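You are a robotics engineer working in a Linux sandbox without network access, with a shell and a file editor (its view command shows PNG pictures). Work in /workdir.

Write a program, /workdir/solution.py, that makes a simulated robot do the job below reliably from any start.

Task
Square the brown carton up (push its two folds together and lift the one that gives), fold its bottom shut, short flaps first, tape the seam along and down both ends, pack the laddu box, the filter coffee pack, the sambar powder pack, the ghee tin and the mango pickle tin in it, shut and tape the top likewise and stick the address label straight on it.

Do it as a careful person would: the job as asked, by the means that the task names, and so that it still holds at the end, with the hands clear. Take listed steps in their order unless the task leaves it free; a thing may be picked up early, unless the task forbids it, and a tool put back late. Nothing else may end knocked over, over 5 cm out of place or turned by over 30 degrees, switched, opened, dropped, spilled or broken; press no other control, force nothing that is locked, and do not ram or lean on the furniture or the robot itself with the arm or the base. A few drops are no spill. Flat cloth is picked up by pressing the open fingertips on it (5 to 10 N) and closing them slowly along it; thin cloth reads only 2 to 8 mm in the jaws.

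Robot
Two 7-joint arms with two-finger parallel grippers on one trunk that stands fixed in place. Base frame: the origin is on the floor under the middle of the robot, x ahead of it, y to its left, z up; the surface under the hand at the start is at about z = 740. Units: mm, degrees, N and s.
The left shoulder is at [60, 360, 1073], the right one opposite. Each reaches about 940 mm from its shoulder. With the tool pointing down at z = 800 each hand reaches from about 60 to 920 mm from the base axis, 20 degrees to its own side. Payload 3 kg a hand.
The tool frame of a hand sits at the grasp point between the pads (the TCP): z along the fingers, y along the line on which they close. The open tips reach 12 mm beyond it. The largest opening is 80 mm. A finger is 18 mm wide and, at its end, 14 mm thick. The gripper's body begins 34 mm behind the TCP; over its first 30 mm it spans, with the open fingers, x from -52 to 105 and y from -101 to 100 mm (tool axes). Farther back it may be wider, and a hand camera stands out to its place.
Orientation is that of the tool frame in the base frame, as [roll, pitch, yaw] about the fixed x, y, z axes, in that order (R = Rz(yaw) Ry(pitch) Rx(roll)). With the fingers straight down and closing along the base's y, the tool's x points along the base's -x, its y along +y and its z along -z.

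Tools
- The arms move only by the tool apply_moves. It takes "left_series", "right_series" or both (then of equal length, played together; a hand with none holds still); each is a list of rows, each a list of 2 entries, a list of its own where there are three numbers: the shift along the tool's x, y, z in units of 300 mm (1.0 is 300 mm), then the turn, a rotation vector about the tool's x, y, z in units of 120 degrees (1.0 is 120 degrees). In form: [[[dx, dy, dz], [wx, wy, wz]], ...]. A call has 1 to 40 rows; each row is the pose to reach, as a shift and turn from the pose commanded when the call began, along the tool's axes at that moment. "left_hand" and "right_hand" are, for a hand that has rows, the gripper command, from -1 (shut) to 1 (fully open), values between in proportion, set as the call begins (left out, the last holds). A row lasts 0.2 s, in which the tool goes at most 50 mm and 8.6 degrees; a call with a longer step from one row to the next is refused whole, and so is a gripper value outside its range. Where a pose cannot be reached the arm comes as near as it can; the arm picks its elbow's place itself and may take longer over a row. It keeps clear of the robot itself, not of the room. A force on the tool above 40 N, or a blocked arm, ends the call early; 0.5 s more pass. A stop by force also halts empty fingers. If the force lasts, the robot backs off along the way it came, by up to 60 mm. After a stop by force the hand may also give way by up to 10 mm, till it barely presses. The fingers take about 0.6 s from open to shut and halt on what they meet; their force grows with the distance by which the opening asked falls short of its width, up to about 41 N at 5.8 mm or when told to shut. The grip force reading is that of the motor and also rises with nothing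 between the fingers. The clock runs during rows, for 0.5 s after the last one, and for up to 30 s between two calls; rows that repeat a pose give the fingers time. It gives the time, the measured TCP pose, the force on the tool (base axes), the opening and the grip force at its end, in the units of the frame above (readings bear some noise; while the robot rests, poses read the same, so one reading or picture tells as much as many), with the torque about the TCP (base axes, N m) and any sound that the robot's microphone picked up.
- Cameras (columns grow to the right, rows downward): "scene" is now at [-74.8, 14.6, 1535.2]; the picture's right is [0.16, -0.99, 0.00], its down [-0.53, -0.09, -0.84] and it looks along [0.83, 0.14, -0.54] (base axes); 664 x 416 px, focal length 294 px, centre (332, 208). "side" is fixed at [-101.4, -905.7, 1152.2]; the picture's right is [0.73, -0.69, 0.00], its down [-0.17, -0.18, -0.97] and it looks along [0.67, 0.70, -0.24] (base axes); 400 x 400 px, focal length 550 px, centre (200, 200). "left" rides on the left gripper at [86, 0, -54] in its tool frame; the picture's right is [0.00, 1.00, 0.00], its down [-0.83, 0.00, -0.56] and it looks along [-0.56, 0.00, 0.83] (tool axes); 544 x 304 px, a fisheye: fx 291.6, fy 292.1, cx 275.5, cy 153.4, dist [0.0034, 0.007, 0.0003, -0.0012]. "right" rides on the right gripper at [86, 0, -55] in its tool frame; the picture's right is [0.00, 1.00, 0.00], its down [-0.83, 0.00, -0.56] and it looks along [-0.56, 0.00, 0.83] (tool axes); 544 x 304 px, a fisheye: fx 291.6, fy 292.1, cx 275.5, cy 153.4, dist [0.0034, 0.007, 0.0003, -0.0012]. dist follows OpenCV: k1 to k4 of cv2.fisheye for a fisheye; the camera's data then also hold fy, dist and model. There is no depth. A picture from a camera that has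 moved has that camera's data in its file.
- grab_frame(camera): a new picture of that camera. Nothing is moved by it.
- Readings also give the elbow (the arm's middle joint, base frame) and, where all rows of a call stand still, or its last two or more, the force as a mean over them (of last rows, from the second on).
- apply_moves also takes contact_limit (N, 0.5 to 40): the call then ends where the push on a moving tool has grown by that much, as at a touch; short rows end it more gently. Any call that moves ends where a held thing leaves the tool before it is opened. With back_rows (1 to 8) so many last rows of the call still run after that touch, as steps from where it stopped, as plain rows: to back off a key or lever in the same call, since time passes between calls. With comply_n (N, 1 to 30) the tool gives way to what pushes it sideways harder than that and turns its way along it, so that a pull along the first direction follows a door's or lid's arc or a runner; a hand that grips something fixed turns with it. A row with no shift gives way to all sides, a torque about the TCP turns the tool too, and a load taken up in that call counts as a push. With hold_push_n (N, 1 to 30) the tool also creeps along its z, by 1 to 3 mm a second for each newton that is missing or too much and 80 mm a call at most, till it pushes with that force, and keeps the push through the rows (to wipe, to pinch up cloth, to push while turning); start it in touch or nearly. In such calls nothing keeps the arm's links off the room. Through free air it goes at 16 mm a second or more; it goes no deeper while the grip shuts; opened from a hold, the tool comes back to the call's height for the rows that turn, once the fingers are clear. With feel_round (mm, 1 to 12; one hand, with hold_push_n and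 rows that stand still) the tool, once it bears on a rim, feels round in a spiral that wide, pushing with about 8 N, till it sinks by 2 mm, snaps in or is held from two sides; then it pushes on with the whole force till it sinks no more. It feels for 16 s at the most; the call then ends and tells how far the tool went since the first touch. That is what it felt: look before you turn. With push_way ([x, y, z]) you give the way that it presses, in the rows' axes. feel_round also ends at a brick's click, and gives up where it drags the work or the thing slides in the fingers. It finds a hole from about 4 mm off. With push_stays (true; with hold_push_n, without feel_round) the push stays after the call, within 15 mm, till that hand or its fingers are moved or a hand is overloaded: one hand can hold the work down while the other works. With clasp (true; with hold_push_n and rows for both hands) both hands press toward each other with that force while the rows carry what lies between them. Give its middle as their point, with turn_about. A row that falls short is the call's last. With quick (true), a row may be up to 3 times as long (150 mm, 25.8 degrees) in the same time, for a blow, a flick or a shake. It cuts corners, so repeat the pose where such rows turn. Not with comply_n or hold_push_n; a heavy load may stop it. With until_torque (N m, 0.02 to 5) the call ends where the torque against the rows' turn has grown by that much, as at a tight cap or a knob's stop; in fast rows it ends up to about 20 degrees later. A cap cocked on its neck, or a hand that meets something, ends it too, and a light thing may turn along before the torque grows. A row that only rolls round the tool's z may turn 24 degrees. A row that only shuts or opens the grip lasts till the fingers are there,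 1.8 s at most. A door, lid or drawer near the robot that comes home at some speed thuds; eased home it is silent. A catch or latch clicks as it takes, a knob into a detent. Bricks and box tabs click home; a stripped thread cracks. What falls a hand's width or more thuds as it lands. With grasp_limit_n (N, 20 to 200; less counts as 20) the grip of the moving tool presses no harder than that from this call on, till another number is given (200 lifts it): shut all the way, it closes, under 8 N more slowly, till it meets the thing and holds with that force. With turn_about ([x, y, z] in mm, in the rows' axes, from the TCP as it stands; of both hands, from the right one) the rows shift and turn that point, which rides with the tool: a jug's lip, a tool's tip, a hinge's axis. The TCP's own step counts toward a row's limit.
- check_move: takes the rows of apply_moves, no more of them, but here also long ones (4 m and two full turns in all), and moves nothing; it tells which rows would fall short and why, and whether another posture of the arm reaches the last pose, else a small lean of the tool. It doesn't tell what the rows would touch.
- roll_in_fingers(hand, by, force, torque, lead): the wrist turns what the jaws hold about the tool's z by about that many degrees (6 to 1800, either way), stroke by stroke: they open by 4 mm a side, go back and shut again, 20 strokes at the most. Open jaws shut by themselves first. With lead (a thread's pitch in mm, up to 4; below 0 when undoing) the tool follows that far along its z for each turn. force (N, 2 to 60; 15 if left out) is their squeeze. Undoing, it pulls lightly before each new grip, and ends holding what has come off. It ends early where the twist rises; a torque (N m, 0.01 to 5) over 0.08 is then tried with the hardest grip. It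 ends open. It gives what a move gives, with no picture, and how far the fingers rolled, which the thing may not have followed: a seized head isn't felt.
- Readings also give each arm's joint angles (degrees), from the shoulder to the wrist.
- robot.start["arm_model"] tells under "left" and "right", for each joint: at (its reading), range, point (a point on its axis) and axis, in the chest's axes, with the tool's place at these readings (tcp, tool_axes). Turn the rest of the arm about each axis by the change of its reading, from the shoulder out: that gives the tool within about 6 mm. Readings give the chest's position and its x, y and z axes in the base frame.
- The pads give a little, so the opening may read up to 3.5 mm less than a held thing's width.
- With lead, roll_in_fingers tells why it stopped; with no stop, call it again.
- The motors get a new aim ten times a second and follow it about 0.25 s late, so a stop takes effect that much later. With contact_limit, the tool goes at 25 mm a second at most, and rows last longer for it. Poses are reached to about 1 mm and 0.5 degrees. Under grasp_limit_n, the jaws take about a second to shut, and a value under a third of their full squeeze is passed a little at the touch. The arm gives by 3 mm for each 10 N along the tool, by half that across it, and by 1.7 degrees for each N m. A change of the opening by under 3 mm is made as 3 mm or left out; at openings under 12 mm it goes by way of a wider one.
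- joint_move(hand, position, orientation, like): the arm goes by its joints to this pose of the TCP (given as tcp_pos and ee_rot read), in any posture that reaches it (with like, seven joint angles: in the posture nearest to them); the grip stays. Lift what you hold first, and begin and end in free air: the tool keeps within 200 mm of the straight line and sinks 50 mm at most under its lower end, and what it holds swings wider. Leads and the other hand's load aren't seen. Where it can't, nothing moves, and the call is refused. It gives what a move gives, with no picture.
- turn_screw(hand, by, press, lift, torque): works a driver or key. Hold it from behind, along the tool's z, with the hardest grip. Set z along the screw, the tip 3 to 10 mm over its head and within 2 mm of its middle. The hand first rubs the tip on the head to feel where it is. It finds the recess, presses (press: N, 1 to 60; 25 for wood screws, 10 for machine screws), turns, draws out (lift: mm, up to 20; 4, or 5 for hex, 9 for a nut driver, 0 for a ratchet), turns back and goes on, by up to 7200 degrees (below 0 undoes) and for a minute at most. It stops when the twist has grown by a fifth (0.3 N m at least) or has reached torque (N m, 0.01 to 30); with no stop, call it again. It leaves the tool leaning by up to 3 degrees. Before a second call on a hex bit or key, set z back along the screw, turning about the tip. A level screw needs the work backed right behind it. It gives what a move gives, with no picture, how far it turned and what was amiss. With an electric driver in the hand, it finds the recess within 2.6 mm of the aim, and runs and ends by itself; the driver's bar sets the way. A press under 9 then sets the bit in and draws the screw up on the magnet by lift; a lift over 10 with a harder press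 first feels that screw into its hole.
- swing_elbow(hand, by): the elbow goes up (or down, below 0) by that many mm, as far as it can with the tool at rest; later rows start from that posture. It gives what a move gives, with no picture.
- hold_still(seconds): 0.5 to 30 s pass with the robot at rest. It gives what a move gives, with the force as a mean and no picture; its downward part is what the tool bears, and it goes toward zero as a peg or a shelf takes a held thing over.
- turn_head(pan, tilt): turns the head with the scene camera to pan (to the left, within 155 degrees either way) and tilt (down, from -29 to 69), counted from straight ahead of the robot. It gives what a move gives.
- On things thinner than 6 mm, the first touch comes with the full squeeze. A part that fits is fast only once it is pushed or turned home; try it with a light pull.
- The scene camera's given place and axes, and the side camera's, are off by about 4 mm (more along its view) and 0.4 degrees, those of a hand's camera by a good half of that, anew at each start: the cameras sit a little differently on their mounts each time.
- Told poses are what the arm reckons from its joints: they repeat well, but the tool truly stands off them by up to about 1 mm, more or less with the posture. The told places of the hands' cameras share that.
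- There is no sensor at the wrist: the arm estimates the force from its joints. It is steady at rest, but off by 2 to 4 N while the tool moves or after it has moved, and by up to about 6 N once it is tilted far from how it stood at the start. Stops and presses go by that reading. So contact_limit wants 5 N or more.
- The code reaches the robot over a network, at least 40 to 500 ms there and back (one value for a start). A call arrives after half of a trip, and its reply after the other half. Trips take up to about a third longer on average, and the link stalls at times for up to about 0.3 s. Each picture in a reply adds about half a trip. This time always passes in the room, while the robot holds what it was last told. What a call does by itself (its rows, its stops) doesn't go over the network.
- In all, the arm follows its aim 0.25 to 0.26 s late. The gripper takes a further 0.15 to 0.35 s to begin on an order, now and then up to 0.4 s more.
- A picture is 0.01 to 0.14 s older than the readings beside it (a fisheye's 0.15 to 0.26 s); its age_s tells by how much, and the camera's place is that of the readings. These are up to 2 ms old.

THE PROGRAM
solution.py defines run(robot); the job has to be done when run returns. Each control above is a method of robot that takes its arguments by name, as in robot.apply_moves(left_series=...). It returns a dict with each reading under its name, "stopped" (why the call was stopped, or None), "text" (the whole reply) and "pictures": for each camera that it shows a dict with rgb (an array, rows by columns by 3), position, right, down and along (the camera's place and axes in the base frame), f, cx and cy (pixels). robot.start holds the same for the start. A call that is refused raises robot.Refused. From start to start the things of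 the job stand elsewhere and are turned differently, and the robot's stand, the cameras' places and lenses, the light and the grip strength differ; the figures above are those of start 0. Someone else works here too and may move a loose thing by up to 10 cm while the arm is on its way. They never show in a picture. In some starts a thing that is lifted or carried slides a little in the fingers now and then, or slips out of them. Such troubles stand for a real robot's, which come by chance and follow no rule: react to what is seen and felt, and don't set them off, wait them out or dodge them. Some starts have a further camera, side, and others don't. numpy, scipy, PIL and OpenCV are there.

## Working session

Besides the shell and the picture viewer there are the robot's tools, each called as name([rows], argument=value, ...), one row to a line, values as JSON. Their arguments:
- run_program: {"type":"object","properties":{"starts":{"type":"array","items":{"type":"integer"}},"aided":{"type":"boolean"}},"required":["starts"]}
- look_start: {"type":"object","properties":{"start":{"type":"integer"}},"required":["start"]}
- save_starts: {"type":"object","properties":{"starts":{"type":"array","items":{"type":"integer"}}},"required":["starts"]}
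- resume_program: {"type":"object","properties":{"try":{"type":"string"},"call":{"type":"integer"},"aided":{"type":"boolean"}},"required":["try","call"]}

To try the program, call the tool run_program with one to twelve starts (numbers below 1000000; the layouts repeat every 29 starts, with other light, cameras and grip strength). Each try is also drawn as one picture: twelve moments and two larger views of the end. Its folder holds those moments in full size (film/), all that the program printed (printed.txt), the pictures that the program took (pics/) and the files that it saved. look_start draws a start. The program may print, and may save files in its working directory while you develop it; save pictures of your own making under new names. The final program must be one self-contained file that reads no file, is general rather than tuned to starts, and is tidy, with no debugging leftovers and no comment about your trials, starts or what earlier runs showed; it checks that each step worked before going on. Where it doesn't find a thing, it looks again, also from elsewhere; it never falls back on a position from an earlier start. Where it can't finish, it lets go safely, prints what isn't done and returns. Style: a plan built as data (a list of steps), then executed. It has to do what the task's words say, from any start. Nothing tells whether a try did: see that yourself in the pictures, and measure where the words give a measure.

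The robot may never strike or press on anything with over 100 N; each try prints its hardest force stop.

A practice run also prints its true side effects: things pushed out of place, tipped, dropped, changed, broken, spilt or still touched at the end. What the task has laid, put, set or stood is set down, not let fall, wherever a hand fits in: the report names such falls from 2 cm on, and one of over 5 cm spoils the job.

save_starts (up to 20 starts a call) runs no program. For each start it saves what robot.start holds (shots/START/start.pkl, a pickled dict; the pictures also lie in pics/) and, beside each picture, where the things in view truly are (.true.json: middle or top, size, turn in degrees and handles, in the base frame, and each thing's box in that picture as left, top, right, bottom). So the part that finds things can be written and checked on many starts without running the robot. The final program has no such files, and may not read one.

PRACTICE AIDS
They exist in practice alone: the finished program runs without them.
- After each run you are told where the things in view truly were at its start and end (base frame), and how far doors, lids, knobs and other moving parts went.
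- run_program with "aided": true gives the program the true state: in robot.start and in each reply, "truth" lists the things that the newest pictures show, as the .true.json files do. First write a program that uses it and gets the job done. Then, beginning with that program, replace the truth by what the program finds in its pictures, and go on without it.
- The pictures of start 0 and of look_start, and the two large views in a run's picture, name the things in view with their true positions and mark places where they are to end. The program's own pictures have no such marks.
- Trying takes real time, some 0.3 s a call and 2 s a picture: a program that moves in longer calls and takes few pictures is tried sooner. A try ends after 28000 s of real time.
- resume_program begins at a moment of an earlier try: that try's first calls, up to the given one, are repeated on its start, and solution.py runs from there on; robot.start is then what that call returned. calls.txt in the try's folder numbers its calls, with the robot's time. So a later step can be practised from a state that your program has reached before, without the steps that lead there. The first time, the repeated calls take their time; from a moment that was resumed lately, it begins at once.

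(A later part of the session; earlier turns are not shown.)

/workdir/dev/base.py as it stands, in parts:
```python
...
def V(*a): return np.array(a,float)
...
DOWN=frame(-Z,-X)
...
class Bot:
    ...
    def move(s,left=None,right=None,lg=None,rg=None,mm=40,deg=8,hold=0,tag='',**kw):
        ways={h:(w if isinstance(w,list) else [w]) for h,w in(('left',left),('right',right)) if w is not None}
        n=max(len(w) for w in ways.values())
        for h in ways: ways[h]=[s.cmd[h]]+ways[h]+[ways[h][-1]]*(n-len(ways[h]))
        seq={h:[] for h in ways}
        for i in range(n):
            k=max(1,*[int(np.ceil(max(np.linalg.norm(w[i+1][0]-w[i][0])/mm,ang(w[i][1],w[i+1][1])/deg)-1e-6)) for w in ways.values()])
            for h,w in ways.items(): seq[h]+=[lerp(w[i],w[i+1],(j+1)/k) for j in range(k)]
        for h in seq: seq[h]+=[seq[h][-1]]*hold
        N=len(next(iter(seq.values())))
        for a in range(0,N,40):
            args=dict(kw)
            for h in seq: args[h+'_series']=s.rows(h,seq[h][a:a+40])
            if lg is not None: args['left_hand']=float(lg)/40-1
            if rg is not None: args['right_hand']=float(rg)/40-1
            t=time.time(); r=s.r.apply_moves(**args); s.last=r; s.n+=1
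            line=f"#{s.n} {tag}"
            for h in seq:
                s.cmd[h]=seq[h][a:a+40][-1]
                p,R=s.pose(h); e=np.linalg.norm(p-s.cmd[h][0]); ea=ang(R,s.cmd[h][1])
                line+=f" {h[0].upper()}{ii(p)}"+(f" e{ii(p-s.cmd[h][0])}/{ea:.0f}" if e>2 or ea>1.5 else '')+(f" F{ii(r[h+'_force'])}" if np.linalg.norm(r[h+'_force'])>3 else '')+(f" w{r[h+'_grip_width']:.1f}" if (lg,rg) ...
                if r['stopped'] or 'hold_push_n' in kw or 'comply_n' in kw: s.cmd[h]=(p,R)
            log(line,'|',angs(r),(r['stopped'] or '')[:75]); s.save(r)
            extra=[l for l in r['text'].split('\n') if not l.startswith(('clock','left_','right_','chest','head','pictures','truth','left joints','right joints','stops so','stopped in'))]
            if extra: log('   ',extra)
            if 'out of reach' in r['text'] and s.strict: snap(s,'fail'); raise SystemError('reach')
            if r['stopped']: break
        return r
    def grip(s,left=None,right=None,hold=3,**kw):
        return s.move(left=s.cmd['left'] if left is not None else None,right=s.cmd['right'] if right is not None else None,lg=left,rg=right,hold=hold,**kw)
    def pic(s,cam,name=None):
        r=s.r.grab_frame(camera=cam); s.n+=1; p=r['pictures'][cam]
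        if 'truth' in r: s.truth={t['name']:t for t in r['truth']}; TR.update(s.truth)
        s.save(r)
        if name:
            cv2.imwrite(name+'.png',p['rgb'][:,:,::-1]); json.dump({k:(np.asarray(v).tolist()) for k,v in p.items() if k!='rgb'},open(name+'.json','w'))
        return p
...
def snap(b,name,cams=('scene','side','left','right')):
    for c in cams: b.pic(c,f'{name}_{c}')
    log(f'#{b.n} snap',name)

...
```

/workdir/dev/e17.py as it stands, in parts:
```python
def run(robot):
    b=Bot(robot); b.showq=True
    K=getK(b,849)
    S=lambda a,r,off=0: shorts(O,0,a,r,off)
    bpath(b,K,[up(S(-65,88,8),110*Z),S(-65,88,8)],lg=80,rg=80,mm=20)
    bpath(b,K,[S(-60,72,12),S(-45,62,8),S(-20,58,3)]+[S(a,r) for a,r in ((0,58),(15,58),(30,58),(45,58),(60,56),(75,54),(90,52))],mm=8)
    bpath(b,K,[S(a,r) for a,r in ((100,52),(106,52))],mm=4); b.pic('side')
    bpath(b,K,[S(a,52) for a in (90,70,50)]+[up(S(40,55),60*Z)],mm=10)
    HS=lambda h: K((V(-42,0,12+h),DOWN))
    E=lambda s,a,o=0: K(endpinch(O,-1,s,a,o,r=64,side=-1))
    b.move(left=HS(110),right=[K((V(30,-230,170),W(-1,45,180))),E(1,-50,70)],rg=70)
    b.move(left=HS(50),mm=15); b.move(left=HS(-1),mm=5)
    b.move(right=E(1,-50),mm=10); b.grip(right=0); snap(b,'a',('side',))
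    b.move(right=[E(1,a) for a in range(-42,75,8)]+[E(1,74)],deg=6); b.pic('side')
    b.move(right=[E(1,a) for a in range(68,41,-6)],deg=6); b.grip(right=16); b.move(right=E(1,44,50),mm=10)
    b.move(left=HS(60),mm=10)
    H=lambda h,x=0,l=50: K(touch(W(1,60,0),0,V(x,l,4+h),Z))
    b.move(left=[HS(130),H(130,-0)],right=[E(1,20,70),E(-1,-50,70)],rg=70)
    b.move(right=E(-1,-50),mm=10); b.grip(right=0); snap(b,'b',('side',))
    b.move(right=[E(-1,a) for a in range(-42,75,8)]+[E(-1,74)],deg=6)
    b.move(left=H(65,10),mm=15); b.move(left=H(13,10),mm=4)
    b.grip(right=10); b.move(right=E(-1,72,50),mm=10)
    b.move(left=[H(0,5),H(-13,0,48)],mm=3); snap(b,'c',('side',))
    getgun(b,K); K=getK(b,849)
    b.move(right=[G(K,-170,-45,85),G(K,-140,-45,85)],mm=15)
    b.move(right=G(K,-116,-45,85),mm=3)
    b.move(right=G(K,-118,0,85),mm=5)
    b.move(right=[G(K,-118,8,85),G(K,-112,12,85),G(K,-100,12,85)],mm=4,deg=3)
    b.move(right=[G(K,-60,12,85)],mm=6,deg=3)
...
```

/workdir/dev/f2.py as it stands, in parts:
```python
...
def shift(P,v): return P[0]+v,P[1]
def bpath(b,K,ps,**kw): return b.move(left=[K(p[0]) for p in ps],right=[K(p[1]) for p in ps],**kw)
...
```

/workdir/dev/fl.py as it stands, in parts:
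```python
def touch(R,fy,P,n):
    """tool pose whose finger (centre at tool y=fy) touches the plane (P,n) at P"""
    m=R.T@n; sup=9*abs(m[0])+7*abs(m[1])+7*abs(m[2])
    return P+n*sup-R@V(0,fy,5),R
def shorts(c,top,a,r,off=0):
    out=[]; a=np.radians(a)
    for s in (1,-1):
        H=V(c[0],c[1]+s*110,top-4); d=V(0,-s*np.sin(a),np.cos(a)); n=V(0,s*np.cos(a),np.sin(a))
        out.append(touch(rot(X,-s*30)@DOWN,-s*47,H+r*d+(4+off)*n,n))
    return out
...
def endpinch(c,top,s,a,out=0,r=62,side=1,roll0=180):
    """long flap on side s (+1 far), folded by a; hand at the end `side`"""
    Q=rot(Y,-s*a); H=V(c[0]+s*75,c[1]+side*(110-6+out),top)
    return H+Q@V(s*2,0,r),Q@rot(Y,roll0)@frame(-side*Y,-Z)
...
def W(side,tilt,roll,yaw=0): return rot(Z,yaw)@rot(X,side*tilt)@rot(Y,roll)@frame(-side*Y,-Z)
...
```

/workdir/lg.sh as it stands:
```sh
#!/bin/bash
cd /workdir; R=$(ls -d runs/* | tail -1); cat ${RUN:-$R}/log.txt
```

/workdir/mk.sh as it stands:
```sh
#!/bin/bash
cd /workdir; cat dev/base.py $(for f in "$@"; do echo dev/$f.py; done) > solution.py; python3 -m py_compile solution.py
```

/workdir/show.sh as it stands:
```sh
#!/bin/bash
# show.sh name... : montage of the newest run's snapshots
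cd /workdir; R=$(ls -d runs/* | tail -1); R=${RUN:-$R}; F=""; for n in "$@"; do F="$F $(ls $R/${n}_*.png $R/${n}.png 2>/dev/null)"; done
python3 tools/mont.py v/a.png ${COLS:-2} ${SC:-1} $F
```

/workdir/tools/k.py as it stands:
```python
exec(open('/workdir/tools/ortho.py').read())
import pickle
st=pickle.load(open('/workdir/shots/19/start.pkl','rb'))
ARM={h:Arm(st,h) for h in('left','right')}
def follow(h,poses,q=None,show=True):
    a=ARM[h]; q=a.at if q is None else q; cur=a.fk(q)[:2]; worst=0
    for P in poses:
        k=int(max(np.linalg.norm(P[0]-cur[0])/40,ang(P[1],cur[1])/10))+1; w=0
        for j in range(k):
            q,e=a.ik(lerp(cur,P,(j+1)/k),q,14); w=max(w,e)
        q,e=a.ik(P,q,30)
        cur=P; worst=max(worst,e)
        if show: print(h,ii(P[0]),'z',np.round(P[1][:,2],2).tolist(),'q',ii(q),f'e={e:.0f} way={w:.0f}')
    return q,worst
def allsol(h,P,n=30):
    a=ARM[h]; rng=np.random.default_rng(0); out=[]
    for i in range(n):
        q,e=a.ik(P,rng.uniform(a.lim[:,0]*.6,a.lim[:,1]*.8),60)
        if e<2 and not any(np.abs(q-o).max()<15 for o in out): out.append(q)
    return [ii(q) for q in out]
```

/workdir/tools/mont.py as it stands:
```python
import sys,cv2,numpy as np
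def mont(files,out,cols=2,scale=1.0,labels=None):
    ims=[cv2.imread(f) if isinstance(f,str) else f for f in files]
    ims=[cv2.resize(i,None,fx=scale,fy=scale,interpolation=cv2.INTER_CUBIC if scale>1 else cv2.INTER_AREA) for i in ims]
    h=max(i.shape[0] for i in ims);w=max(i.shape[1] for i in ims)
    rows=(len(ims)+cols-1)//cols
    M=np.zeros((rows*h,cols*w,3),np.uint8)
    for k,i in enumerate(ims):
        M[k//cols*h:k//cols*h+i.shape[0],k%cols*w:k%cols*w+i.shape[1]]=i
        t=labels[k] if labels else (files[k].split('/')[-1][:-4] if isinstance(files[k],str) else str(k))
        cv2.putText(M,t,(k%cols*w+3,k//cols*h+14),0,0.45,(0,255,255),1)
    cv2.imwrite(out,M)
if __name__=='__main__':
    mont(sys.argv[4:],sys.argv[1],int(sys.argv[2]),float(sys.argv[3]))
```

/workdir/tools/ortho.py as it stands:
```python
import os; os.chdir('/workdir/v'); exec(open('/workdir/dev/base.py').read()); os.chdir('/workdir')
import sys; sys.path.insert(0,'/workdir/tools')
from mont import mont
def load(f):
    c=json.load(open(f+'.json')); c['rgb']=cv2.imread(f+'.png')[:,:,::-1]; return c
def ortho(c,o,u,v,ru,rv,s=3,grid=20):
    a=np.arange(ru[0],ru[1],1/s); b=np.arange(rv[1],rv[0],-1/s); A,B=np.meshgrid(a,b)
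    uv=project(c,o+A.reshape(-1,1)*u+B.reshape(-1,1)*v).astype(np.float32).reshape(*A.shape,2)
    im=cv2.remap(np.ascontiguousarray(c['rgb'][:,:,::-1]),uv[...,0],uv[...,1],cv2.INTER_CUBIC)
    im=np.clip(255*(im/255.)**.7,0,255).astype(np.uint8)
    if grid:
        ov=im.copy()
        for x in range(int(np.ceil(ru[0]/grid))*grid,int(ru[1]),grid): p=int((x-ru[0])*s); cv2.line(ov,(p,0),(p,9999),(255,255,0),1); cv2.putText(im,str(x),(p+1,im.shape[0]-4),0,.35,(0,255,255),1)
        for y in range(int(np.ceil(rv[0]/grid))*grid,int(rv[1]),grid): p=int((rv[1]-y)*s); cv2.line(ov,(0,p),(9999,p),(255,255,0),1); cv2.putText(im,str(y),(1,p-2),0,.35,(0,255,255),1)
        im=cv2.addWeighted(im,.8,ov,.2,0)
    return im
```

resume_program(try="runs/040_start19", call=189, aided=true)

```text
start 19: the program crashed; ended at 442 s after 21 calls; force stops 2, the hardest at 52 N; side effects: parcel front top is still touched; picture: runs/041_start19/film.png
truly, at the start (base frame, mm): brown carton middle [715.0, -65.0, 742.0], turned -90.0 degrees; laddu box middle [630.0, 240.0, 757.0], turned 2.0 degrees; brown carton inside top [670.0, -65.0, 818.0], turned -90.0 degrees; filter coffee pack middle [630.0, 130.0, 758.0], turned 2.0 degrees; sambar powder pack middle [775.0, 240.0, 755.0], turned 2.0 degrees; ghee tin middle [755.0, 135.0, 760.0], turned -90.0 degrees; mango pickle tin middle [850.0, 135.0, 760.0], turned -90.0 degrees; address label middle [920.0, -310.0, 815.0], turned -90.0 degrees; brown carton back bottom flap middle [626.0, -215.0, 751.0], turned to 0.0 degrees (shut 90.0, open 0.0); brown carton right bottom flap middle [630.0, -250.0, 744.0], turned to -0.0 degrees (shut 90.0, open 0.0); brown carton back wall middle [715.0, -215.0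, 751.0], turned to 178.0 degrees (shut 90.0, open 0.0); brown carton right wall middle [715.0, -251.0, 744.0], turned to 2.0 degrees (shut 90.0, open 0.0); brown carton back top flap middle [804.0, -215.0, 751.0], turned to 0.0 degrees (shut 90.0, open 0.0); brown carton front bottom flap middle [626.0, -65.0, 742.0], turned to 0.0 degrees (shut 90.0, open 0.0); brown carton left bottom flap middle [630.0, -30.0, 748.0], turned to 0.0 degrees (shut 90.0, open 0.0); red tape gun middle [744.0, -496.0, 769.0], turned 10.0 degrees
truly, at the end (base frame, mm): brown carton middle [719.0, -151.0, 792.0], turned -107.0 degrees; laddu box middle [642.0, -170.0, 766.0], turned -17.0 degrees; filter coffee pack middle [660.0, -86.0, 765.0], turned -16.0 degrees; sambar powder pack middle [662.0, -84.0, 798.0], turned -17.0 degrees; ghee tin middle [622.0, -130.0, 798.0], turned -92.0 degrees; mango pickle tin middle [676.0, -147.0, 798.0], turned -91.0 degrees; address label middle [920.0, -310.0, 815.0], turned -90.0 degrees; brown carton back top flap middle [544.0, -97.0, 868.0], turned to -49.7 degrees (shut 90.0, open 0.0); brown carton right top flap middle [620.0, -209.0, 866.0], turned to 45.2 degrees (shut 90.0, open 0.0); brown carton left top flap middle [671.0, -45.0, 868.0], turned to 40.9 degrees (shut 90.0, open 0.0); brown carton front top flap middle [718.0, -151.0, 881.0], turned to 1.8 degrees (shut 90.0, open 0.0); brown carton back wall middle [572.0, -106.0, 792.0], turned to 90.2 degrees (shut 90.0, open 0.0); brown carton right wall middle [612.0, -235.0, 792.0], turned to 89.8 degrees (shut 90.0, open 0.0); brown carton back bottom flap middle [608.0, -117.0, 742.0], turned to 90.0 degrees (shut 90.0, open 0.0); brown carton left wall middle [678.0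, -22.0, 792.0], turned to 89.8 degrees (shut 90.0, open 0.0); brown carton right bottom flap middle [623.0, -199.0, 745.0], turned to 89.7 degrees (shut 90.0, open 0.0)
truly, parts that move: brown carton back bottom flap turns from 90 (shut) to 0 (open) degrees: 0 at the start, 0 to 90.1 on the way, 90 at the end; brown carton right bottom flap turns from 90 (shut) to 0 (open) degrees: -0 at the start, -0 to 89.9 on the way, 89.7 at the end; brown carton back wall turns from 90 (shut) to 0 (open) degrees: 178 at the start, 90.2 to 178 on the way, 90.2 at the end; brown carton right wall turns from 90 (shut) to 0 (open) degrees: 2 at the start, 2 to 89.8 on the way, 89.8 at the end; brown carton back top flap turns from 90 (shut) to 0 (open) degrees: 0 at the start, -50 to 0 on the way, -49.7 at the end; brown carton front bottom flap turns from 90 (shut) to 0 (open) degrees: 0 at the start, 0 to 90.2 on the way, 90 at the end; brown carton left bottom flap turns from 90 (shut) to 0 (open) degrees: 0 at the start, 0 to 89.9 on the way, 89.7 at the end; brown carton right top flap turns from 90 (shut) to 0 (open) degrees: -49.7 at the start, -49.7 to 95.6 on the way, 45.2 at the end
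Traceback (most recent call last):
  File "solution.py", line 305, in run
    b.move(right=[E(1,a) for a in range(68,41,-6)],deg=6); b.grip(right=16); b.move(right=E(1,44,50),mm=10)
                                                           ~~~~~~^^^^^^^^^^
  File "solution.py", line 77, in grip
    return s.move(left=s.cmd['left'] if left is not None else None,right=s.cmd['right'] if right is not None else None,lg=left,rg=right,hold=hold,**kw)
           ~~~~~~^^^^^^^^^^^^^^^^^^^^^^^^^^^^^^^^^^^^^^^^^^^^^^^^^^^^^^^^^^^^^^^^^^^^^^^^^^^^^^^^^^^^^^^^^^^^^^^^^^^^^^^^^^^^^^^^^^^^^^^^^^^^^^^^^^^^^^
  File "solution.py", line 73, in move
    if 'out of reach' in r['text'] and s.strict: snap(s,'fail'); raise SystemError('reach')
                                                                 ^^^^^^^^^^^^^^^^^^^^^^^^^^
SystemError: reach
```

```bash
cd /workdir; ./lg.sh | sed 's/[a-z]bf=90 //g; s/ q\[[^]]*\]//g; s/ t90//; s/[lr]w=89//' | cut -c1-170; COLS=4 SC=0.9 ./show.sh a b c d e
```

```text
resumed /workdir/runs/040_start19/states.pkl 88
K [ 662.  -131.8  792. ] -16.0
#91  L[729,101,843] w80.0 R[596,-363,844] e[1,2,1]/0 w80.0 | C[736, -153, 792] y-106 ltf=-62  rtf=-50 
#92  L[690,-35,840] F[1,0,4] R[635,-227,841] e[1,2,1]/0 F[-1,-1,4] | C[735, -152, 792] y-106 ltf=80  rtf=80 
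#93  L[689,-36,826] F[0,3,6] R[635,-226,826] e[1,2,1]/0 F[-2,0,2] | C[735, -152, 792] y-106 ltf=96  rtf=96 
#95  L[697,-8,935] F[-2,2,-2] R[627,-253,936] | C[735, -152, 792] y-106 btf=-50 ftf=-50 ltf=41  rtf=46 
#96  L[622,-119,971] R[735,-332,888] F[-4,4,-2] w69.9 | C[735, -152, 792] y-106 btf=-50 ftf=-50 ltf=41  rtf=46 
#97  L[622,-120,911] F[0,3,2] | C[735, -152, 792] y-106 btf=-50 ftf=-50 ltf=41  rtf=46 
#98  L[622,-122,880] e[0,-2,20]/1 F[-15,11,36] | C[736, -153, 792] y-106 btf=-50 ftf=-50 ltf=46  rtf=48 
#99  R[754,-264,888] F[-2,3,-2] | C[736, -153, 792] y-106 btf=-50 ftf=-50 ltf=46  rtf=48 
#100  R[755,-266,887] F[-2,4,-2] w2.9 | C[736, -153, 792] y-106 btf=-50 ftf=-49 ltf=46  rtf=48 
#101 snap a
#102  R[702,-253,913] e[55,-17,46]/66 F[-3,4,-2] | C[737, -156, 795] y-106 t91 btf=-50 ftf=3 ltf=44 lw=90 rtf=46 stopped in row 17 (left hand): the force on the tool pass
#104  R[684,-248,909] e[19,-7,14]/6 F[0,3,2] | C[719, -151, 792] y-107 btf=-50 ftf=4 ltf=44 lw=90 rtf=46 stopped in row 7 (right hand): the force on the tool passed its l
#105  R[683,-248,911] e[0,0,2]/2 F[-2,4,0] w16.4 | C[719, -151, 792] y-107 btf=-50 ftf=2 ltf=41 lw=90 rtf=45 
    ["right hand out of reach, approached as far as the arm can: row 1 (row 1: the arm can't take that pose from this posture; short by 0.0 mm and 3.0 degrees)"]
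#109 snap fail
```

```bash
cd /workdir; grep -E "^#(96|99|10[2-5]) " runs/041*/log.txt | cut -d'|' -f1; grep -E "R\[" runs/027*/log.txt | sed -n 18,34p | cut -d'|' -f1 | cut -c1-140; python3 -c "
exec(open('tools/k.py').read()); print(ARM['right'].lim.T, ARM['left'].lim.T)"
```

```text
#96  L[622,-119,971] q[34,40,9,74,-6,66,27] R[735,-332,888] F[-4,4,-2] w69.9 q[-28,51,16,94,81,81,87] 
#99  R[754,-264,888] F[-2,3,-2] q[-24,52,19,93,84,75,87] 
#102  R[702,-253,913] e[55,-17,46]/66 F[-3,4,-2] q[-27,42,22,108,87,74,24] 
#104  R[684,-248,909] e[19,-7,14]/6 F[0,3,2] q[-28,41,23,111,89,75,-9] 
#105  R[683,-248,911] e[0,0,2]/2 F[-2,4,0] w16.4 q[-28,40,23,112,88,75,-6] 
#24  L[707,52,951] w80.0 R[622,-291,952] w80.0 
#25  L[689,-20,909] e[0,1,3]/0 F[0,2,5] R[640,-218,909] F[-3,-2,4] 
#26  L[689,-22,889] e[0,1,2]/0 F[-1,0,5] R[640,-216,888] F[-2,0,4] 
#27  L[696,4,1004] R[634,-244,1004] 
#28  L[624,-109,1038] q[22,39,27,71,-17,74,34] R[697,-307,980] F[-4,5,-2] w69.9 q[-34,36,23,107,81,80,40] 
#31  R[714,-239,980] F[-4,2,-3] q[-29,37,26,106,85,74,39] 
#32  R[714,-239,980] F[-4,2,-1] w2.9 q[-29,37,26,106,85,74,39] 
#33  R[654,-224,935] F[0,3,-2] q[-30,35,27,118,88,74,-44] 
#36  R[670,-228,963] F[-3,4,-1] q[-30,33,27,115,88,75,-10] 
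#37  R[670,-228,963] F[-3,3,-1] w15.9 q[-30,33,27,115,88,75,-10] 
#38  R[658,-277,963] F[-4,4,-2] q[-34,32,24,116,84,79,-9] 
#40  L[685,-39,1066] q[-12,45,55,78,-8,62,-70] R[550,-260,979] F[-4,2,-1] w69.9 q[-37,16,25,138,88,84,28] 
#41  R[565,-201,979] F[-4,4,-1] q[-32,17,28,136,94,79,27] 
#42  R[565,-202,979] F[-4,4,-2] w2.5 q[-32,17,28,136,94,79,27] 
#43  R[626,-217,936] F[-5,4,3] q[-31,32,27,123,89,75,101] 
#49  R[626,-217,936] F[-6,1,2] w9.2 q[-31,31,27,123,89,75,102] 
#50  R[613,-265,937] F[-5,4,-1] q[-34,30,24,124,85,79,100] 
[[-164.  -99. -164.    6. -164.  -33. -209.]
 [ 164.   99.  164.  174.  164.  179.  119.]] [[-164.  -99. -164.    6. -164.  -33. -209.]
 [ 164.   99.  164.  174.  164.  179.  119.]]
```

```bash
cd /workdir; python3 - <<'E'
s=open('dev/e17.py').read()
a=s.index("    bpath(b,K,[S(-60"); b=s.index("    b.move(right=E(1,-50),mm=10)")
s=s[:a]+'''    def S(a,r,off=0):
        x=42*np.clip((a-45)/45,0,1); L,R=shorts(O,0,a,r,off); return shift(L,-x*X),shift(R,x*X)
    bpath(b,K,[S(-60,72,12),S(-45,62,8),S(-20,58,3)]+[S(a,r) for a,r in ((0,58),(15,58),(30,58),(45,58),(60,56),(75,54),(90,52))],mm=8)
    bpath(b,K,[S(a,r) for a,r in ((100,50),(108,48))],mm=4); b.pic('side')
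    def P(a,off=0):
        a=np.radians(a); n=V(0,np.cos(a),np.sin(a)); return K(touch(DOWN,47,V(-42,110,-4)+60*V(0,-np.sin(a),np.cos(a))+(4+off)*n,n))
    b.move(left=[K(shift(shorts(O,0,a,52)[0],-42*X)) for a in (90,70,50,35)]+[P(30,10)],right=[K(S(96,45)[1])],mm=10)
    HS=lambda h: K((V(-42,0,12+h),DOWN))
    b.move(left=[P(a) for a in (35,50,65,80)]+[HS(-1)],mm=8); snap(b,'h',('side',))
    E=lambda s,a,o=0: K(endpinch(O,-1,s,a,o,r=64,side=-1))
    b.move(right=[K(shift(S(96,45)[1],V(0,-20,25))),K(shift(S(96,45)[1],V(0,-90,90))),E(1,-50,70)],rg=70)
'''+s[b:]
open('dev/e17.py','w').write(s)
E
./mk.sh sq fl f2 f3 e17
```

```text
(no output)
```

resume_program(try="runs/040_start19", call=189, aided=true)

```text
start 19: the program ran to its end; ended at 562 s after 62 calls; force stops 5, the hardest at 53 N; side effects: parcel back top is still touched; picture: runs/042_start19/film.png
truly, at the start (base frame, mm): brown carton middle [715.0, -65.0, 742.0], turned -90.0 degrees; laddu box middle [630.0, 240.0, 757.0], turned 2.0 degrees; brown carton inside top [670.0, -65.0, 818.0], turned -90.0 degrees; filter coffee pack middle [630.0, 130.0, 758.0], turned 2.0 degrees; sambar powder pack middle [775.0, 240.0, 755.0], turned 2.0 degrees; ghee tin middle [755.0, 135.0, 760.0], turned -90.0 degrees; mango pickle tin middle [850.0, 135.0, 760.0], turned -90.0 degrees; address label middle [920.0, -310.0, 815.0], turned -90.0 degrees; brown carton back bottom flap middle [626.0, -215.0, 751.0], turned to 0.0 degrees (shut 90.0, open 0.0); brown carton right bottom flap middle [630.0, -250.0, 744.0], turned to -0.0 degrees (shut 90.0, open 0.0); brown carton back wall middle [715.0, -215.0, 751.0], turned to 178.0 degrees (shut 90.0, open 0.0); brown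 carton right wall middle [715.0, -251.0, 744.0], turned to 2.0 degrees (shut 90.0, open 0.0); brown carton back top flap middle [804.0, -215.0, 751.0], turned to 0.0 degrees (shut 90.0, open 0.0); brown carton front bottom flap middle [626.0, -65.0, 742.0], turned to 0.0 degrees (shut 90.0, open 0.0); brown carton left bottom flap middle [630.0, -30.0, 748.0], turned to 0.0 degrees (shut 90.0, open 0.0); red tape gun middle [744.0, -496.0, 769.0], turned 10.0 degrees
truly, at the end (base frame, mm): brown carton middle [815.0, -33.0, 792.0], turned -121.0 degrees; laddu box middle [733.0, -36.0, 765.0], turned -29.0 degrees; sambar powder pack middle [799.0, 73.0, 798.0], turned -34.0 degrees; ghee tin middle [734.0, 25.0, 771.0], turned -19.0 degrees; mango pickle tin middle [792.0, 1.0, 772.0], turned -41.0 degrees; address label middle [920.0, -310.0, 815.0], turned -90.0 degrees; brown carton left top flap middle [794.0, 81.0, 868.0], turned to 39.8 degrees (shut 90.0, open 0.0); brown carton back top flap middle [682.0, 47.0, 881.0], turned to -3.1 degrees (shut 90.0, open 0.0); brown carton left wall middle [807.0, 102.0, 792.0], turned to 89.8 degrees (shut 90.0, open 0.0); brown carton back wall middle [683.0, 46.0, 792.0], turned to 90.2 degrees (shut 90.0, open 0.0); brown carton front top flap middle [813.0, -32.0, 881.0], turned to 3.3 degrees (shut 90.0, open 0.0); brown carton right top flap middle [706.0, -66.0, 865.0], turned to 46.6 degrees (shut 90.0, open 0.0); brown carton back bottom flap middle [716.0, 26.0, 742.0], turned to 90.0 degrees (shut 90.0, open 0.0); brown carton front bottom flap middle [782.0, -13.0, 742.0], turned to 90.0 degrees (shut 90.0, open 0.0); red tape gun middle [739.0, -498.0, 769.0], turned 11.0 degrees; brown carton right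 bottom flap middle [711.0, -57.0, 745.0], turned to 89.7 degrees (shut 90.0, open 0.0)
truly, parts that move: brown carton back bottom flap turns from 90 (shut) to 0 (open) degrees: 0 at the start, 0 to 90 on the way, 90 at the end; brown carton right bottom flap turns from 90 (shut) to 0 (open) degrees: -0 at the start, -0 to 89.7 on the way, 89.7 at the end; brown carton back wall turns from 90 (shut) to 0 (open) degrees: 178 at the start, 90.1 to 178 on the way, 90.2 at the end; brown carton right wall turns from 90 (shut) to 0 (open) degrees: 2 at the start, 2 to 89.9 on the way, 89.8 at the end; brown carton back top flap turns from 90 (shut) to 0 (open) degrees: 0 at the start, -49.8 to 4.4 on the way, -3.1 at the end; brown carton front bottom flap turns from 90 (shut) to 0 (open) degrees: 0 at the start, 0 to 90 on the way, 90 at the end; brown carton left bottom flap turns from 90 (shut) to 0 (open) degrees: 0 at the start, 0 to 89.7 on the way, 89.7 at the end; brown carton right top flap turns from 90 (shut) to 0 (open) degrees: -49.5 at the start, -49.5 to 97.1 on the way, 46.6 at the end
```

```bash
cd /workdir; cat > lq.sh <<'E'
#!/bin/bash
cd /workdir; ./lg.sh | sed 's/[a-z]bf=90 //g; s/ q\[[^]]*\]//g; s/ t90//; s/[lr]w=[89][0-9]//; s/ e\[-\?[0-2],-\?[0-2],-\?[0-2]\]\/[01]//g' | cut -c1-${W:-170}
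E
chmod +x lq.sh; ./lq.sh; COLS=4 SC=0.9 ./show.sh h a b c d e
```

```text
resumed /workdir/runs/041_start19/states.pkl 89
K [ 662.  -131.8  792. ] -16.0
#92  L[729,101,843] w80.0 R[596,-363,844] w80.0 | C[736, -153, 792] y-106 ltf=-62  rtf=-50 
#93  L[650,-22,840] F[4,0,4] R[675,-238,840] F[-3,0,3] | C[736, -152, 792] y-106 ftf=-50 ltf=79  rtf=81 
#94  L[650,-22,825] F[-1,-4,6] R[675,-240,825] e[1,3,1]/0 F[0,2,3] | C[736, -152, 792] y-106 ftf=-50 ltf=97  rtf=97 
#96  L[637,-68,914] R[674,-244,836] F[0,2,3] | C[736, -152, 792] y-106 btf=-50 ftf=-50 ltf=42  rtf=85 
#97  L[622,-120,860] F[1,2,3] | C[736, -152, 792] y-106 btf=-50 ftf=-50 ltf=85 rtf=85  
#98 snap h
#99  R[734,-332,888] F[-5,2,-1] w69.9 | C[736, -152, 792] y-106 btf=-50 ltf=84  rtf=84 
#100  R[754,-265,888] F[-4,4,-2] | C[736, -152, 792] y-106 btf=-50 ftf=-50 ltf=84  rtf=84 
#101  R[754,-265,887] F[-2,2,-2] w2.9 | C[735, -152, 792] y-106 btf=-50 ftf=-48 ltf=84  rtf=84 
#102 snap a
#103  R[647,-234,868] F[-5,4,-4] | C[737, -152, 797] y-106 t92 btf=-50 ftf=71 ltf=89 rtf=88  
#105  R[664,-239,896] F[-4,4,-6] | C[737, -152, 796] y-106 t91 btf=-50 ftf=42 ltf=87  rtf=86 
#106  R[665,-239,896] F[-1,3,0] w16.0 | C[738, -153, 792] y-106 btf=-50 ftf=36 ltf=86  rtf=85 
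#107  R[651,-287,895] F[-4,3,-2] | C[738, -154, 792] y-106 btf=-50 ftf=21 ltf=84  rtf=84 
#108  L[622,-119,921] | C[738, -154, 792] y-106 btf=-50 ftf=5 ltf=63  rtf=53 
#109  L[678,-81,997] R[494,-262,887] F[-3,4,-3] w69.8 | C[738, -154, 792] y-106 btf=-50 ftf=5 ltf=63  rtf=53 
#110  R[514,-195,888] F[-3,3,-2] | C[738, -154, 792] y-106 btf=-50 ftf=5 ltf=63 rtf=53  
#111  R[513,-195,887] F[-4,2,-2] w3.2 | C[738, -154, 792] y-106 btf=-50 ftf=5 ltf=63 rtf=53  
#112 snap b
#113  R[602,-217,909] e[-18,11,41]/35 F[-4,2,3] | C[771, -157, 792] y-105 btf=4 ftf=4 ltf=54  rtf=53 stopped in row 25 (right hand): the force on the tool passed its limi
#114  L[687,-84,933] F[-1,-1,3] | C[771, -157, 792] y-105 btf=4 ftf=4 ltf=54  rtf=53 
#115  L[689,-82,930] e[3,2,49]/4 F[1,1,9] | C[771, -156, 792] y-105 btf=4 ftf=4 ltf=53  rtf=53 stopped in row 9 (left hand): the force on the tool passed its limit at 44 
#116  R[602,-217,909] e[0,0,0]/2 F[-2,3,-2] w13.3 | C[771, -156, 792] y-105 btf=4 ftf=4 ltf=53  rtf=53 
#117  R[603,-221,910] e[-2,54,41]/25 F[-6,5,3] | C[769, -156, 792] y-103 btf=4 ftf=4 ltf=53  rtf=53 stopped in row 4 (right hand): the force on the tool passed its limit 
#118  L[687,-84,929] e[11,-1,74]/5 F[1,0,8] | C[770, -155, 792] y-103 btf=4 ftf=4 ltf=53  rtf=53 stopped in row 11 (left hand): the force on the tool passed its limit at 
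#119 snap c
#120  R[713,-520,868] w50.4 | C[769, -156, 792] y-103 btf=4 ftf=4 ltf=53  rtf=53 
#121  R[712,-520,769] | C[769, -156, 792] y-103 btf=4 ftf=4 ltf=53  rtf=53 
#122  R[712,-520,769] w22.0 | C[769, -156, 792] y-103 btf=4 ftf=4 ltf=53  rtf=53 
#124  R[713,-520,968] F[0,0,-5] | C[769, -156, 792] y-103 btf=4 ftf=4 ltf=53  rtf=53 
#125  R[611,-312,1063] F[0,-1,-6] | C[769, -156, 792] y-103 btf=4 ftf=4 ltf=53  rtf=53 
K [ 694.  -138.7  792. ] -13.0
#128  R[659,-292,982] F[0,0,-6] | C[769, -156, 792] y-103 btf=4 ftf=4 ltf=53  rtf=53 
#129  R[664,-272,982] e[0,-3,-1]/2 F[-2,-8,-6] | C[770, -155, 792] y-103 btf=4 ftf=4 ltf=53  rtf=53 
#130  R[664,-271,1028] F[-3,0,-4] | C[770, -155, 792] y-103 btf=4 ftf=4 ltf=53  rtf=53 
#131  R[668,-254,1040] F[-1,-1,-4] | C[770, -155, 792] y-103 btf=4 ftf=4 ltf=52  rtf=55 
#132  R[677,-215,1040] F[-2,-3,-4] | C[770, -155, 792] y-103 btf=4 ftf=4 ltf=52  rtf=80 
#133  L[692,-85,928] e[-14,2,41]/5 F[-2,0,10] | C[774, -158, 792] y-104 btf=3 ftf=4 ltf=52  rtf=80 stopped in row 6 (left hand): the force on the tool passed its limit at
#134  L[598,480,1144] e[-2,0,-6]/1 | C[774, -121, 792] y-124 btf=-11 ftf=4 ltf=52 rtf=51  
#135  R[727,8,1008] F[0,-2,-6] | C[774, -121, 792] y-124 btf=-11 ftf=4 ltf=51  rtf=50 
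#136  R[740,62,1006] F[-3,-4,-4] | C[783, -97, 792] y-122 btf=-11 ftf=4 ltf=51  rtf=49 
#137  R[754,124,945] F[-2,-2,-3] | C[801, -55, 792] y-119 btf=-11 ftf=4 ltf=77  rtf=49 
#138  R[754,121,946] F[-3,1,-5] | C[801, -55, 792] y-119 btf=-10 ftf=4 ltf=76  rtf=49 
#139  R[754,125,910] e[0,4,11]/3 F[1,8,16] | C[801, -55, 792] y-119 btf=-10 ftf=4 ltf=86  rtf=49 
#140 snap d
#141  R[741,68,972] F[-4,-3,-4] | C[812, -20, 792] y-125 btf=-11 ftf=3 ltf=40  rtf=47 
#142  R[741,68,1227] F[-1,1,-7] | C[812, -20, 792] y-125 btf=-11 ftf=3 ltf=40  rtf=47 
#143  R[645,-351,1227] F[-2,-1,-5] | C[812, -20, 792] y-125  
#144  R[714,-520,793] F[-2,-1,-3] | C[812, -20, 792] y-125  
#145  R[714,-520,770] e[2,0,4]/0 | C[812, -20, 792] y-125  stopped in row 7 (right hand): the force on the tool changed by as much as 
#146  R[714,-520,770] w50.1 | C[812, -20, 792] y-125  
#147  R[711,-520,968] | C[812, -20, 792] y-125  
#148  L[750,101,910] e[1,-1,-3]/1 | C[815, -33, 792] y-121 btf=-3 ftf=3 ltf=40  rtf=47 
#151 snap e
```

```bash
cd /workdir; python3 - <<'E'
s=open('dev/e17.py').read().replace('849','843')
a=s.index("    b.move(right=[E(1,a) for a in range(68,41"); b=s.index("    b.move(right=E(-1,-50),mm=10)")
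s=s[:a]+'''    H=lambda h,x=0,l=50,t=60: K(touch(W(1,t,0),0,V(x,l,4+h),Z))
    b.move(left=[HS(70),H(80,40,130,60),H(50,77,92,30)],mm=20); b.move(left=H(10,77,92,30),mm=6)
    b.grip(right=10); b.move(right=E(1,72,50),mm=10)
    b.move(left=H(-3,77,92,30),right=[E(1,20,70),E(-1,-50,70)],rg=70)
'''+s[b:]
s=s.replace("b.move(left=H(65,10),mm=15);","b.move(left=[H(60,77,92,30),H(65,10)],mm=15);")
open('dev/e17.py','w').write(s)
s=open('dev/base.py').read()
s=s.replace("            if r['stopped']: break","            if r['stopped'] and 'contact_limit' not in kw and s.strict: snap(s,'fail'); raise SystemError('stop')\n            if r['stopped']: break")
open('dev/base.py','w').write(s)
E
./mk.sh sq fl f2 f3 e17
```

```text
(no output)
```

resume_program(try="runs/040_start19", call=189, aided=true)

```text
start 19: the program ran to its end; ended at 572 s after 62 calls; force stops 0; side effects: none; picture: runs/043_start19/film.png
truly, at the start (base frame, mm): brown carton middle [715.0, -65.0, 742.0], turned -90.0 degrees; laddu box middle [630.0, 240.0, 757.0], turned 2.0 degrees; brown carton inside top [670.0, -65.0, 818.0], turned -90.0 degrees; filter coffee pack middle [630.0, 130.0, 758.0], turned 2.0 degrees; sambar powder pack middle [775.0, 240.0, 755.0], turned 2.0 degrees; ghee tin middle [755.0, 135.0, 760.0], turned -90.0 degrees; mango pickle tin middle [850.0, 135.0, 760.0], turned -90.0 degrees; address label middle [920.0, -310.0, 815.0], turned -90.0 degrees; brown carton back bottom flap middle [626.0, -215.0, 751.0], turned to 0.0 degrees (shut 90.0, open 0.0); brown carton right bottom flap middle [630.0, -250.0, 744.0], turned to -0.0 degrees (shut 90.0, open 0.0); brown carton back wall middle [715.0, -215.0, 751.0], turned to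 178.0 degrees (shut 90.0, open 0.0); brown carton right wall middle [715.0, -251.0, 744.0], turned to 2.0 degrees (shut 90.0, open 0.0); brown carton back top flap middle [804.0, -215.0, 751.0], turned to 0.0 degrees (shut 90.0, open 0.0); brown carton front bottom flap middle [626.0, -65.0, 742.0], turned to 0.0 degrees (shut 90.0, open 0.0); brown carton left bottom flap middle [630.0, -30.0, 748.0], turned to 0.0 degrees (shut 90.0, open 0.0); red tape gun middle [744.0, -496.0, 769.0], turned 10.0 degrees
truly, at the end (base frame, mm): brown carton middle [739.0, -151.0, 792.0], turned -105.0 degrees; address label middle [920.0, -310.0, 815.0], turned -90.0 degrees; brown carton left wall middle [693.0, -25.0, 792.0], turned to 88.7 degrees (shut 90.0, open 0.0); brown carton left top flap middle [684.0, -62.0, 839.0], turned to 89.7 degrees (shut 90.0, open 0.0); red tape gun middle [743.0, -495.0, 769.0], turned 10.0 degrees; brown carton front top flap middle [702.0, -141.0, 843.0], turned to 90.1 degrees (shut 90.0, open 0.0); brown carton back top flap middle [627.0, -124.0, 843.0], turned to 90.0 degrees (shut 90.0, open 0.0); brown carton back wall middle [590.0, -114.0, 792.0], turned to 91.3 degrees (shut 90.0, open 0.0); brown carton back bottom flap middle [627.0, -124.0, 742.0], turned to 90.0 degrees (shut 90.0, open 0.0); brown carton right top flap middle [645.0, -204.0, 839.0], turned to 89.7 degrees (shut 90.0, open 0.0); brown carton right wall middle [636.0, -241.0, 792.0], turned to 88.7 degrees (shut 90.0, open 0.0); brown carton right bottom flap middle [645.0, -204.0, 745.0], turned to 89.7 degrees (shut 90.0, open 0.0); label feeder middle [946.0, -310.0, 777.0], turned -90.0 degrees; leaflet middle [1129.0, 10.0, 873.0], turned -90.0 degrees
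truly, parts that move: brown carton back bottom flap turns from 90 (shut) to 0 (open) degrees: 0 at the start, 0 to 90 on the way, 90 at the end; brown carton right bottom flap turns from 90 (shut) to 0 (open) degrees: -0 at the start, -0 to 89.7 on the way, 89.7 at the end; brown carton back wall turns from 90 (shut) to 0 (open) degrees: 178 at the start, 91.3 to 178 on the way, 91.3 at the end; brown carton right wall turns from 90 (shut) to 0 (open) degrees: 2 at the start, 2 to 88.7 on the way, 88.7 at the end; brown carton back top flap turns from 90 (shut) to 0 (open) degrees: 0 at the start, -50.4 to 90.1 on the way, 90 at the end; brown carton front bottom flap turns from 90 (shut) to 0 (open) degrees: 0 at the start, 0 to 90 on the way, 90 at the end; brown carton left bottom flap turns from 90 (shut) to 0 (open) degrees: 0 at the start, 0 to 89.7 on the way, 89.7 at the end; brown carton right top flap turns from 90 (shut) to 0 (open) degrees: -49.5 at the start, -49.5 to 102.9 on the way, 89.7 at the end
```

```bash
cd /workdir; ./lq.sh | sed 's/C\[[^]]*\] //' | tail -n +5;  COLS=4 SC=0.9 ./show.sh h b c d e fail
```

```text
#95  L[650,-22,820] F[0,-3,6] R[675,-239,819] e[1,3,1]/0 F[-1,2,2] | y-106 ftf=-50 ltf=103  rtf=103 
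#97  L[637,-68,907] R[673,-244,830] | y-106 btf=-50 ftf=-50 ltf=48  rtf=92 
#98  L[622,-120,855] F[1,3,4] | y-106 btf=-50 ftf=-50 ltf=89 rtf=92  
#99 snap h
#100  R[735,-332,882] F[-4,3,-1] w69.9 | y-106 btf=-50 ltf=88  rtf=88 
#101  R[755,-265,882] F[-4,2,-2] | y-106 btf=-50 ftf=-50 ltf=88  rtf=88 
#102  R[754,-264,883] F[-5,2,1] w2.7 | y-106 btf=-50 ftf=-51 ltf=88  rtf=88 
#103 snap a
#104  R[648,-235,862] F[-3,1,0] | y-106 btf=-50 ftf=73 ltf=89 rtf=88  
#106  L[763,-60,910] | y-106 btf=-50 ftf=73 ltf=89  rtf=88 
#107  L[763,-60,873] F[-2,-2,7] | y-106 ftf=73 ltf=89  rtf=88 
#108  R[648,-234,864] F[-6,2,4] w8.7 | y-106 ftf=73 ltf=89  rtf=88 
#109  R[634,-282,864] F[-4,5,-1] | y-106 ftf=75 ltf=89  rtf=88 
#110  L[763,-60,860] F[-1,-1,5] R[494,-262,882] F[-5,2,-3] w70.2 | y-106 btf=-50 ftf=88 ltf=90  rtf=90 
#111  R[513,-195,881] e[0,3,-1]/0 F[-4,3,-1] | y-106 btf=-50 ftf=88 ltf=90  rtf=90 
#112  R[513,-195,882] F[-3,3,0] w3.2 | y-106 btf=-50 ftf=88 ltf=90  rtf=90 
#113 snap b
#114  R[620,-226,863] F[-8,3,2] | y-105 t89 btf=72 ftf=89 ltf=90  rtf=90 
#115  L[686,-83,927] | y-105 t89 btf=72 ftf=49 ltf=88  rtf=89 
#116  L[686,-83,876] F[-3,1,4] | y-105 t89 btf=72 ftf=62 ltf=88  rtf=89 
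#117  R[620,-227,865] e[1,1,3]/1 F[-3,2,2] w9.8 | y-105 btf=69 ftf=62 ltf=88  rtf=89 
#118  R[605,-274,864] F[-2,6,-1] | y-105 btf=69 ftf=62 ltf=88  rtf=89 
#119  L[682,-82,860] e[6,1,11]/0 F[8,-1,19] | y-105 btf=90 ftf=89 ltf=90  rtf=90 
#120 snap c
#121  R[711,-519,870] w50.4 | y-105 btf=90 ftf=90 ltf=90  rtf=90 
#122  R[713,-518,770] F[-1,-3,-1] | y-105 btf=90 ftf=90 ltf=90  rtf=90 
#123  R[712,-518,770] F[-3,-2,4] w22.0 | y-105 btf=90 ftf=90 ltf=90  rtf=90 
#125  R[712,-518,969] F[0,-1,-3] | y-105 btf=90 ftf=90 ltf=90  rtf=90 
#126  R[610,-310,1058] F[-1,-1,-6] | y-105 btf=90 ftf=90 ltf=90  rtf=90 
K [ 665.6 -131.1  792. ] -15.0
#129  R[625,-281,977] F[-2,-1,-7] | y-105 btf=90 ftf=90 ltf=90  rtf=90 
#130  R[631,-261,976] e[0,-1,-1]/2 F[-2,-8,-5] | y-105 btf=90 ftf=90 ltf=90  rtf=90 
    ['heard: rip']
#131  R[631,-262,1022] e[0,0,-1]/2 F[-2,-5,-4] | y-105 btf=90 ftf=90 ltf=90  rtf=90 
    ['heard: rip']
#132  R[635,-242,1034] F[-2,-1,-3] | y-105 btf=90 ftf=90 ltf=90  rtf=90 
    ['heard: rip']
#133  R[646,-204,1034] | y-105 btf=90 ftf=90 ltf=90  rtf=90 
    ['heard: rip']
#134  L[679,-80,882] | y-105 btf=90 ftf=90 ltf=90  rtf=90 
#135  L[602,482,1149] F[-2,3,1] | y-105 btf=90 ftf=90 ltf=90 rtf=90  
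#136  R[706,16,1004] F[-1,-2,3] | y-105 btf=90 ftf=90 ltf=90  rtf=90 
    ['heard: rip, rip, rip, rip, rip, rip']
#137  R[721,70,1002] | y-105 btf=90 ftf=90 ltf=90  rtf=90 
    ['heard: rip, rip']
#138  R[737,132,939] F[-1,0,-6] | y-105 btf=90 ftf=90 ltf=90  rtf=90 
#139  R[736,129,940] F[-2,1,-6] | y-105 btf=90 ftf=90 ltf=90  rtf=90 
#140  R[736,128,892] F[-1,0,-6] | y-105 btf=90 ftf=90 ltf=90  rtf=90 
#141 snap d
#142  R[722,76,966] F[-2,0,-5] | y-105 btf=90 ftf=90 ltf=90  rtf=90 
    ['heard: snap']
#143  R[721,76,1222] F[0,-1,-7] | y-105 btf=90 ftf=90 ltf=90  
#144  R[609,-338,1223] e[0,3,0]/0 F[-2,0,-5] | y-105 btf=90 ftf=90 rtf=90  
#145  R[713,-518,794] F[-1,-2,-5] | y-105 btf=90 ftf=90 rtf=90  
#146  R[713,-518,770] e[1,2,4]/0 F[-4,0,2] | y-105 btf=90 ftf=90 rtf=90  stopped in row 7 (right hand): the force on the tool changed by as much as 
#147  R[712,-518,770] w50.1 | y-105 btf=90 ftf=90 rtf=90  
#148  R[712,-520,969] | y-105 btf=90 ftf=90 rtf=90  
#149  L[732,108,906] | y-105 btf=90 ftf=90 ltf=90  rtf=90 
#152 snap e
```

```bash
cd /workdir; COLS=3 SC=1 ./show.sh c d e; python3 tools/mont.py v/a.png 3 1 runs/043*/c_side.png runs/043*/d_side.png runs/043*/e_side.png runs/043*/e_left.png runs/043*/e_scene.png
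```

```text
(no output)
```

View /workdir/v/a.png

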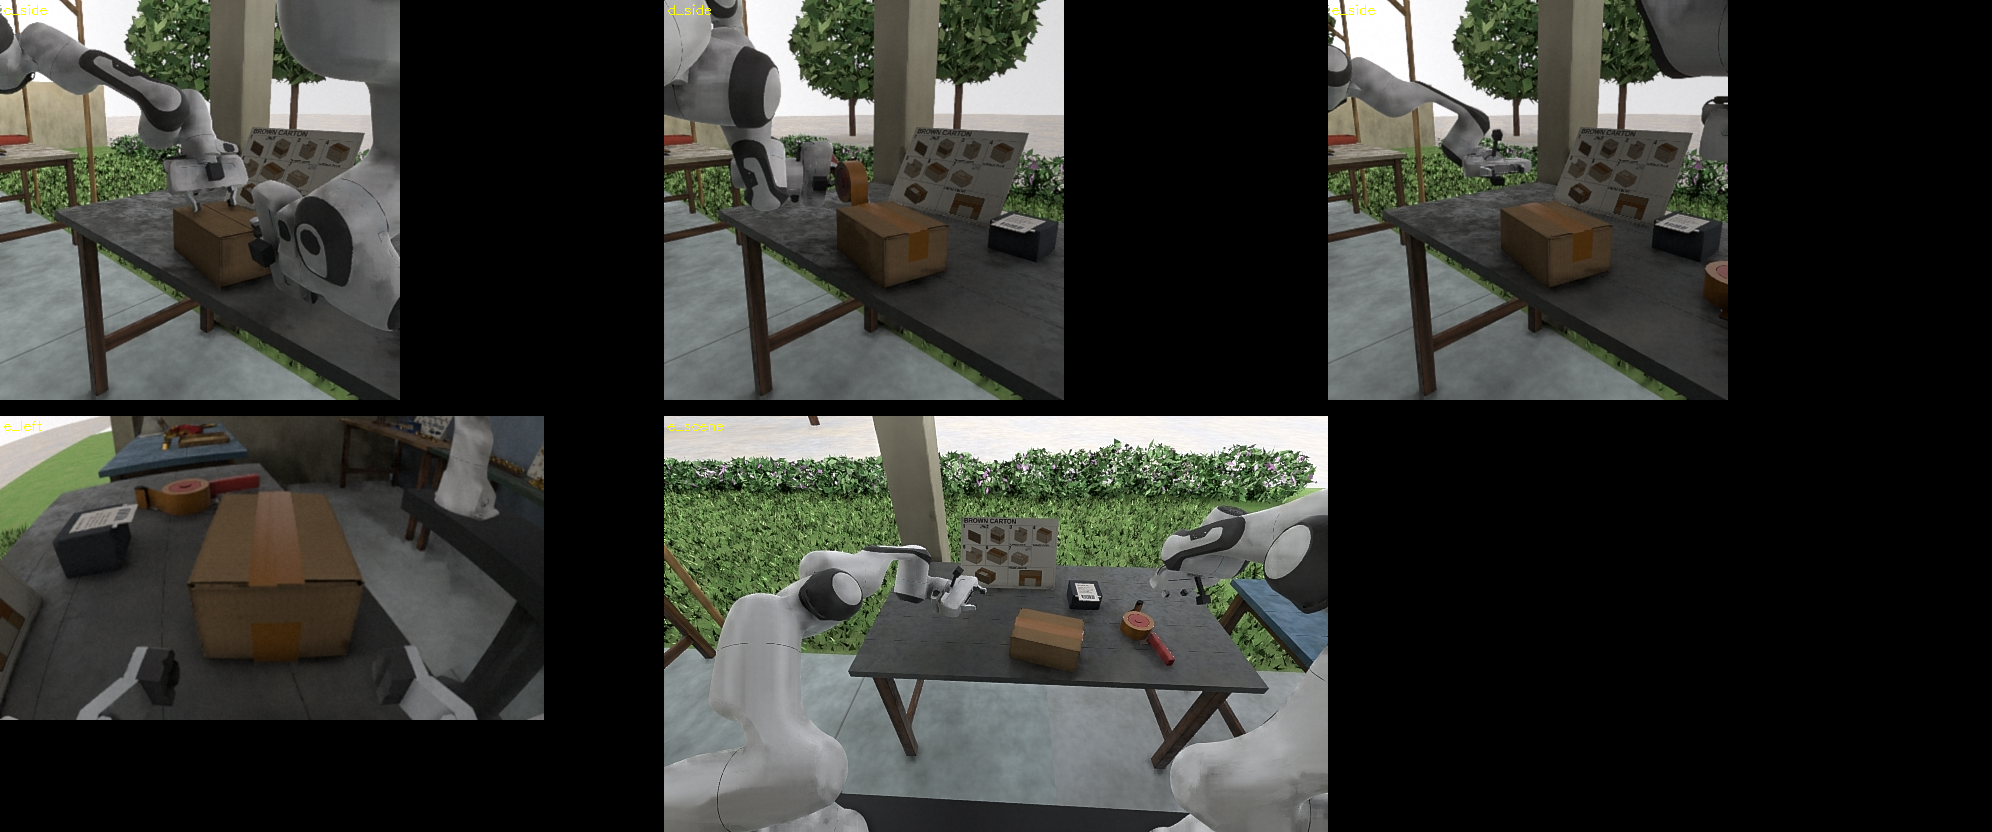

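```bash
cd /workdir; python3 -c "
import cv2
a=cv2.imread('runs/043_start19/film.png'); print(a.shape); cv2.imwrite('v/a.png',a[int(a.shape[0]*.5):])"; ls v | head -30
```

```text
(1000, 1280, 3)
a.png
b.png
c.png
log.txt
```

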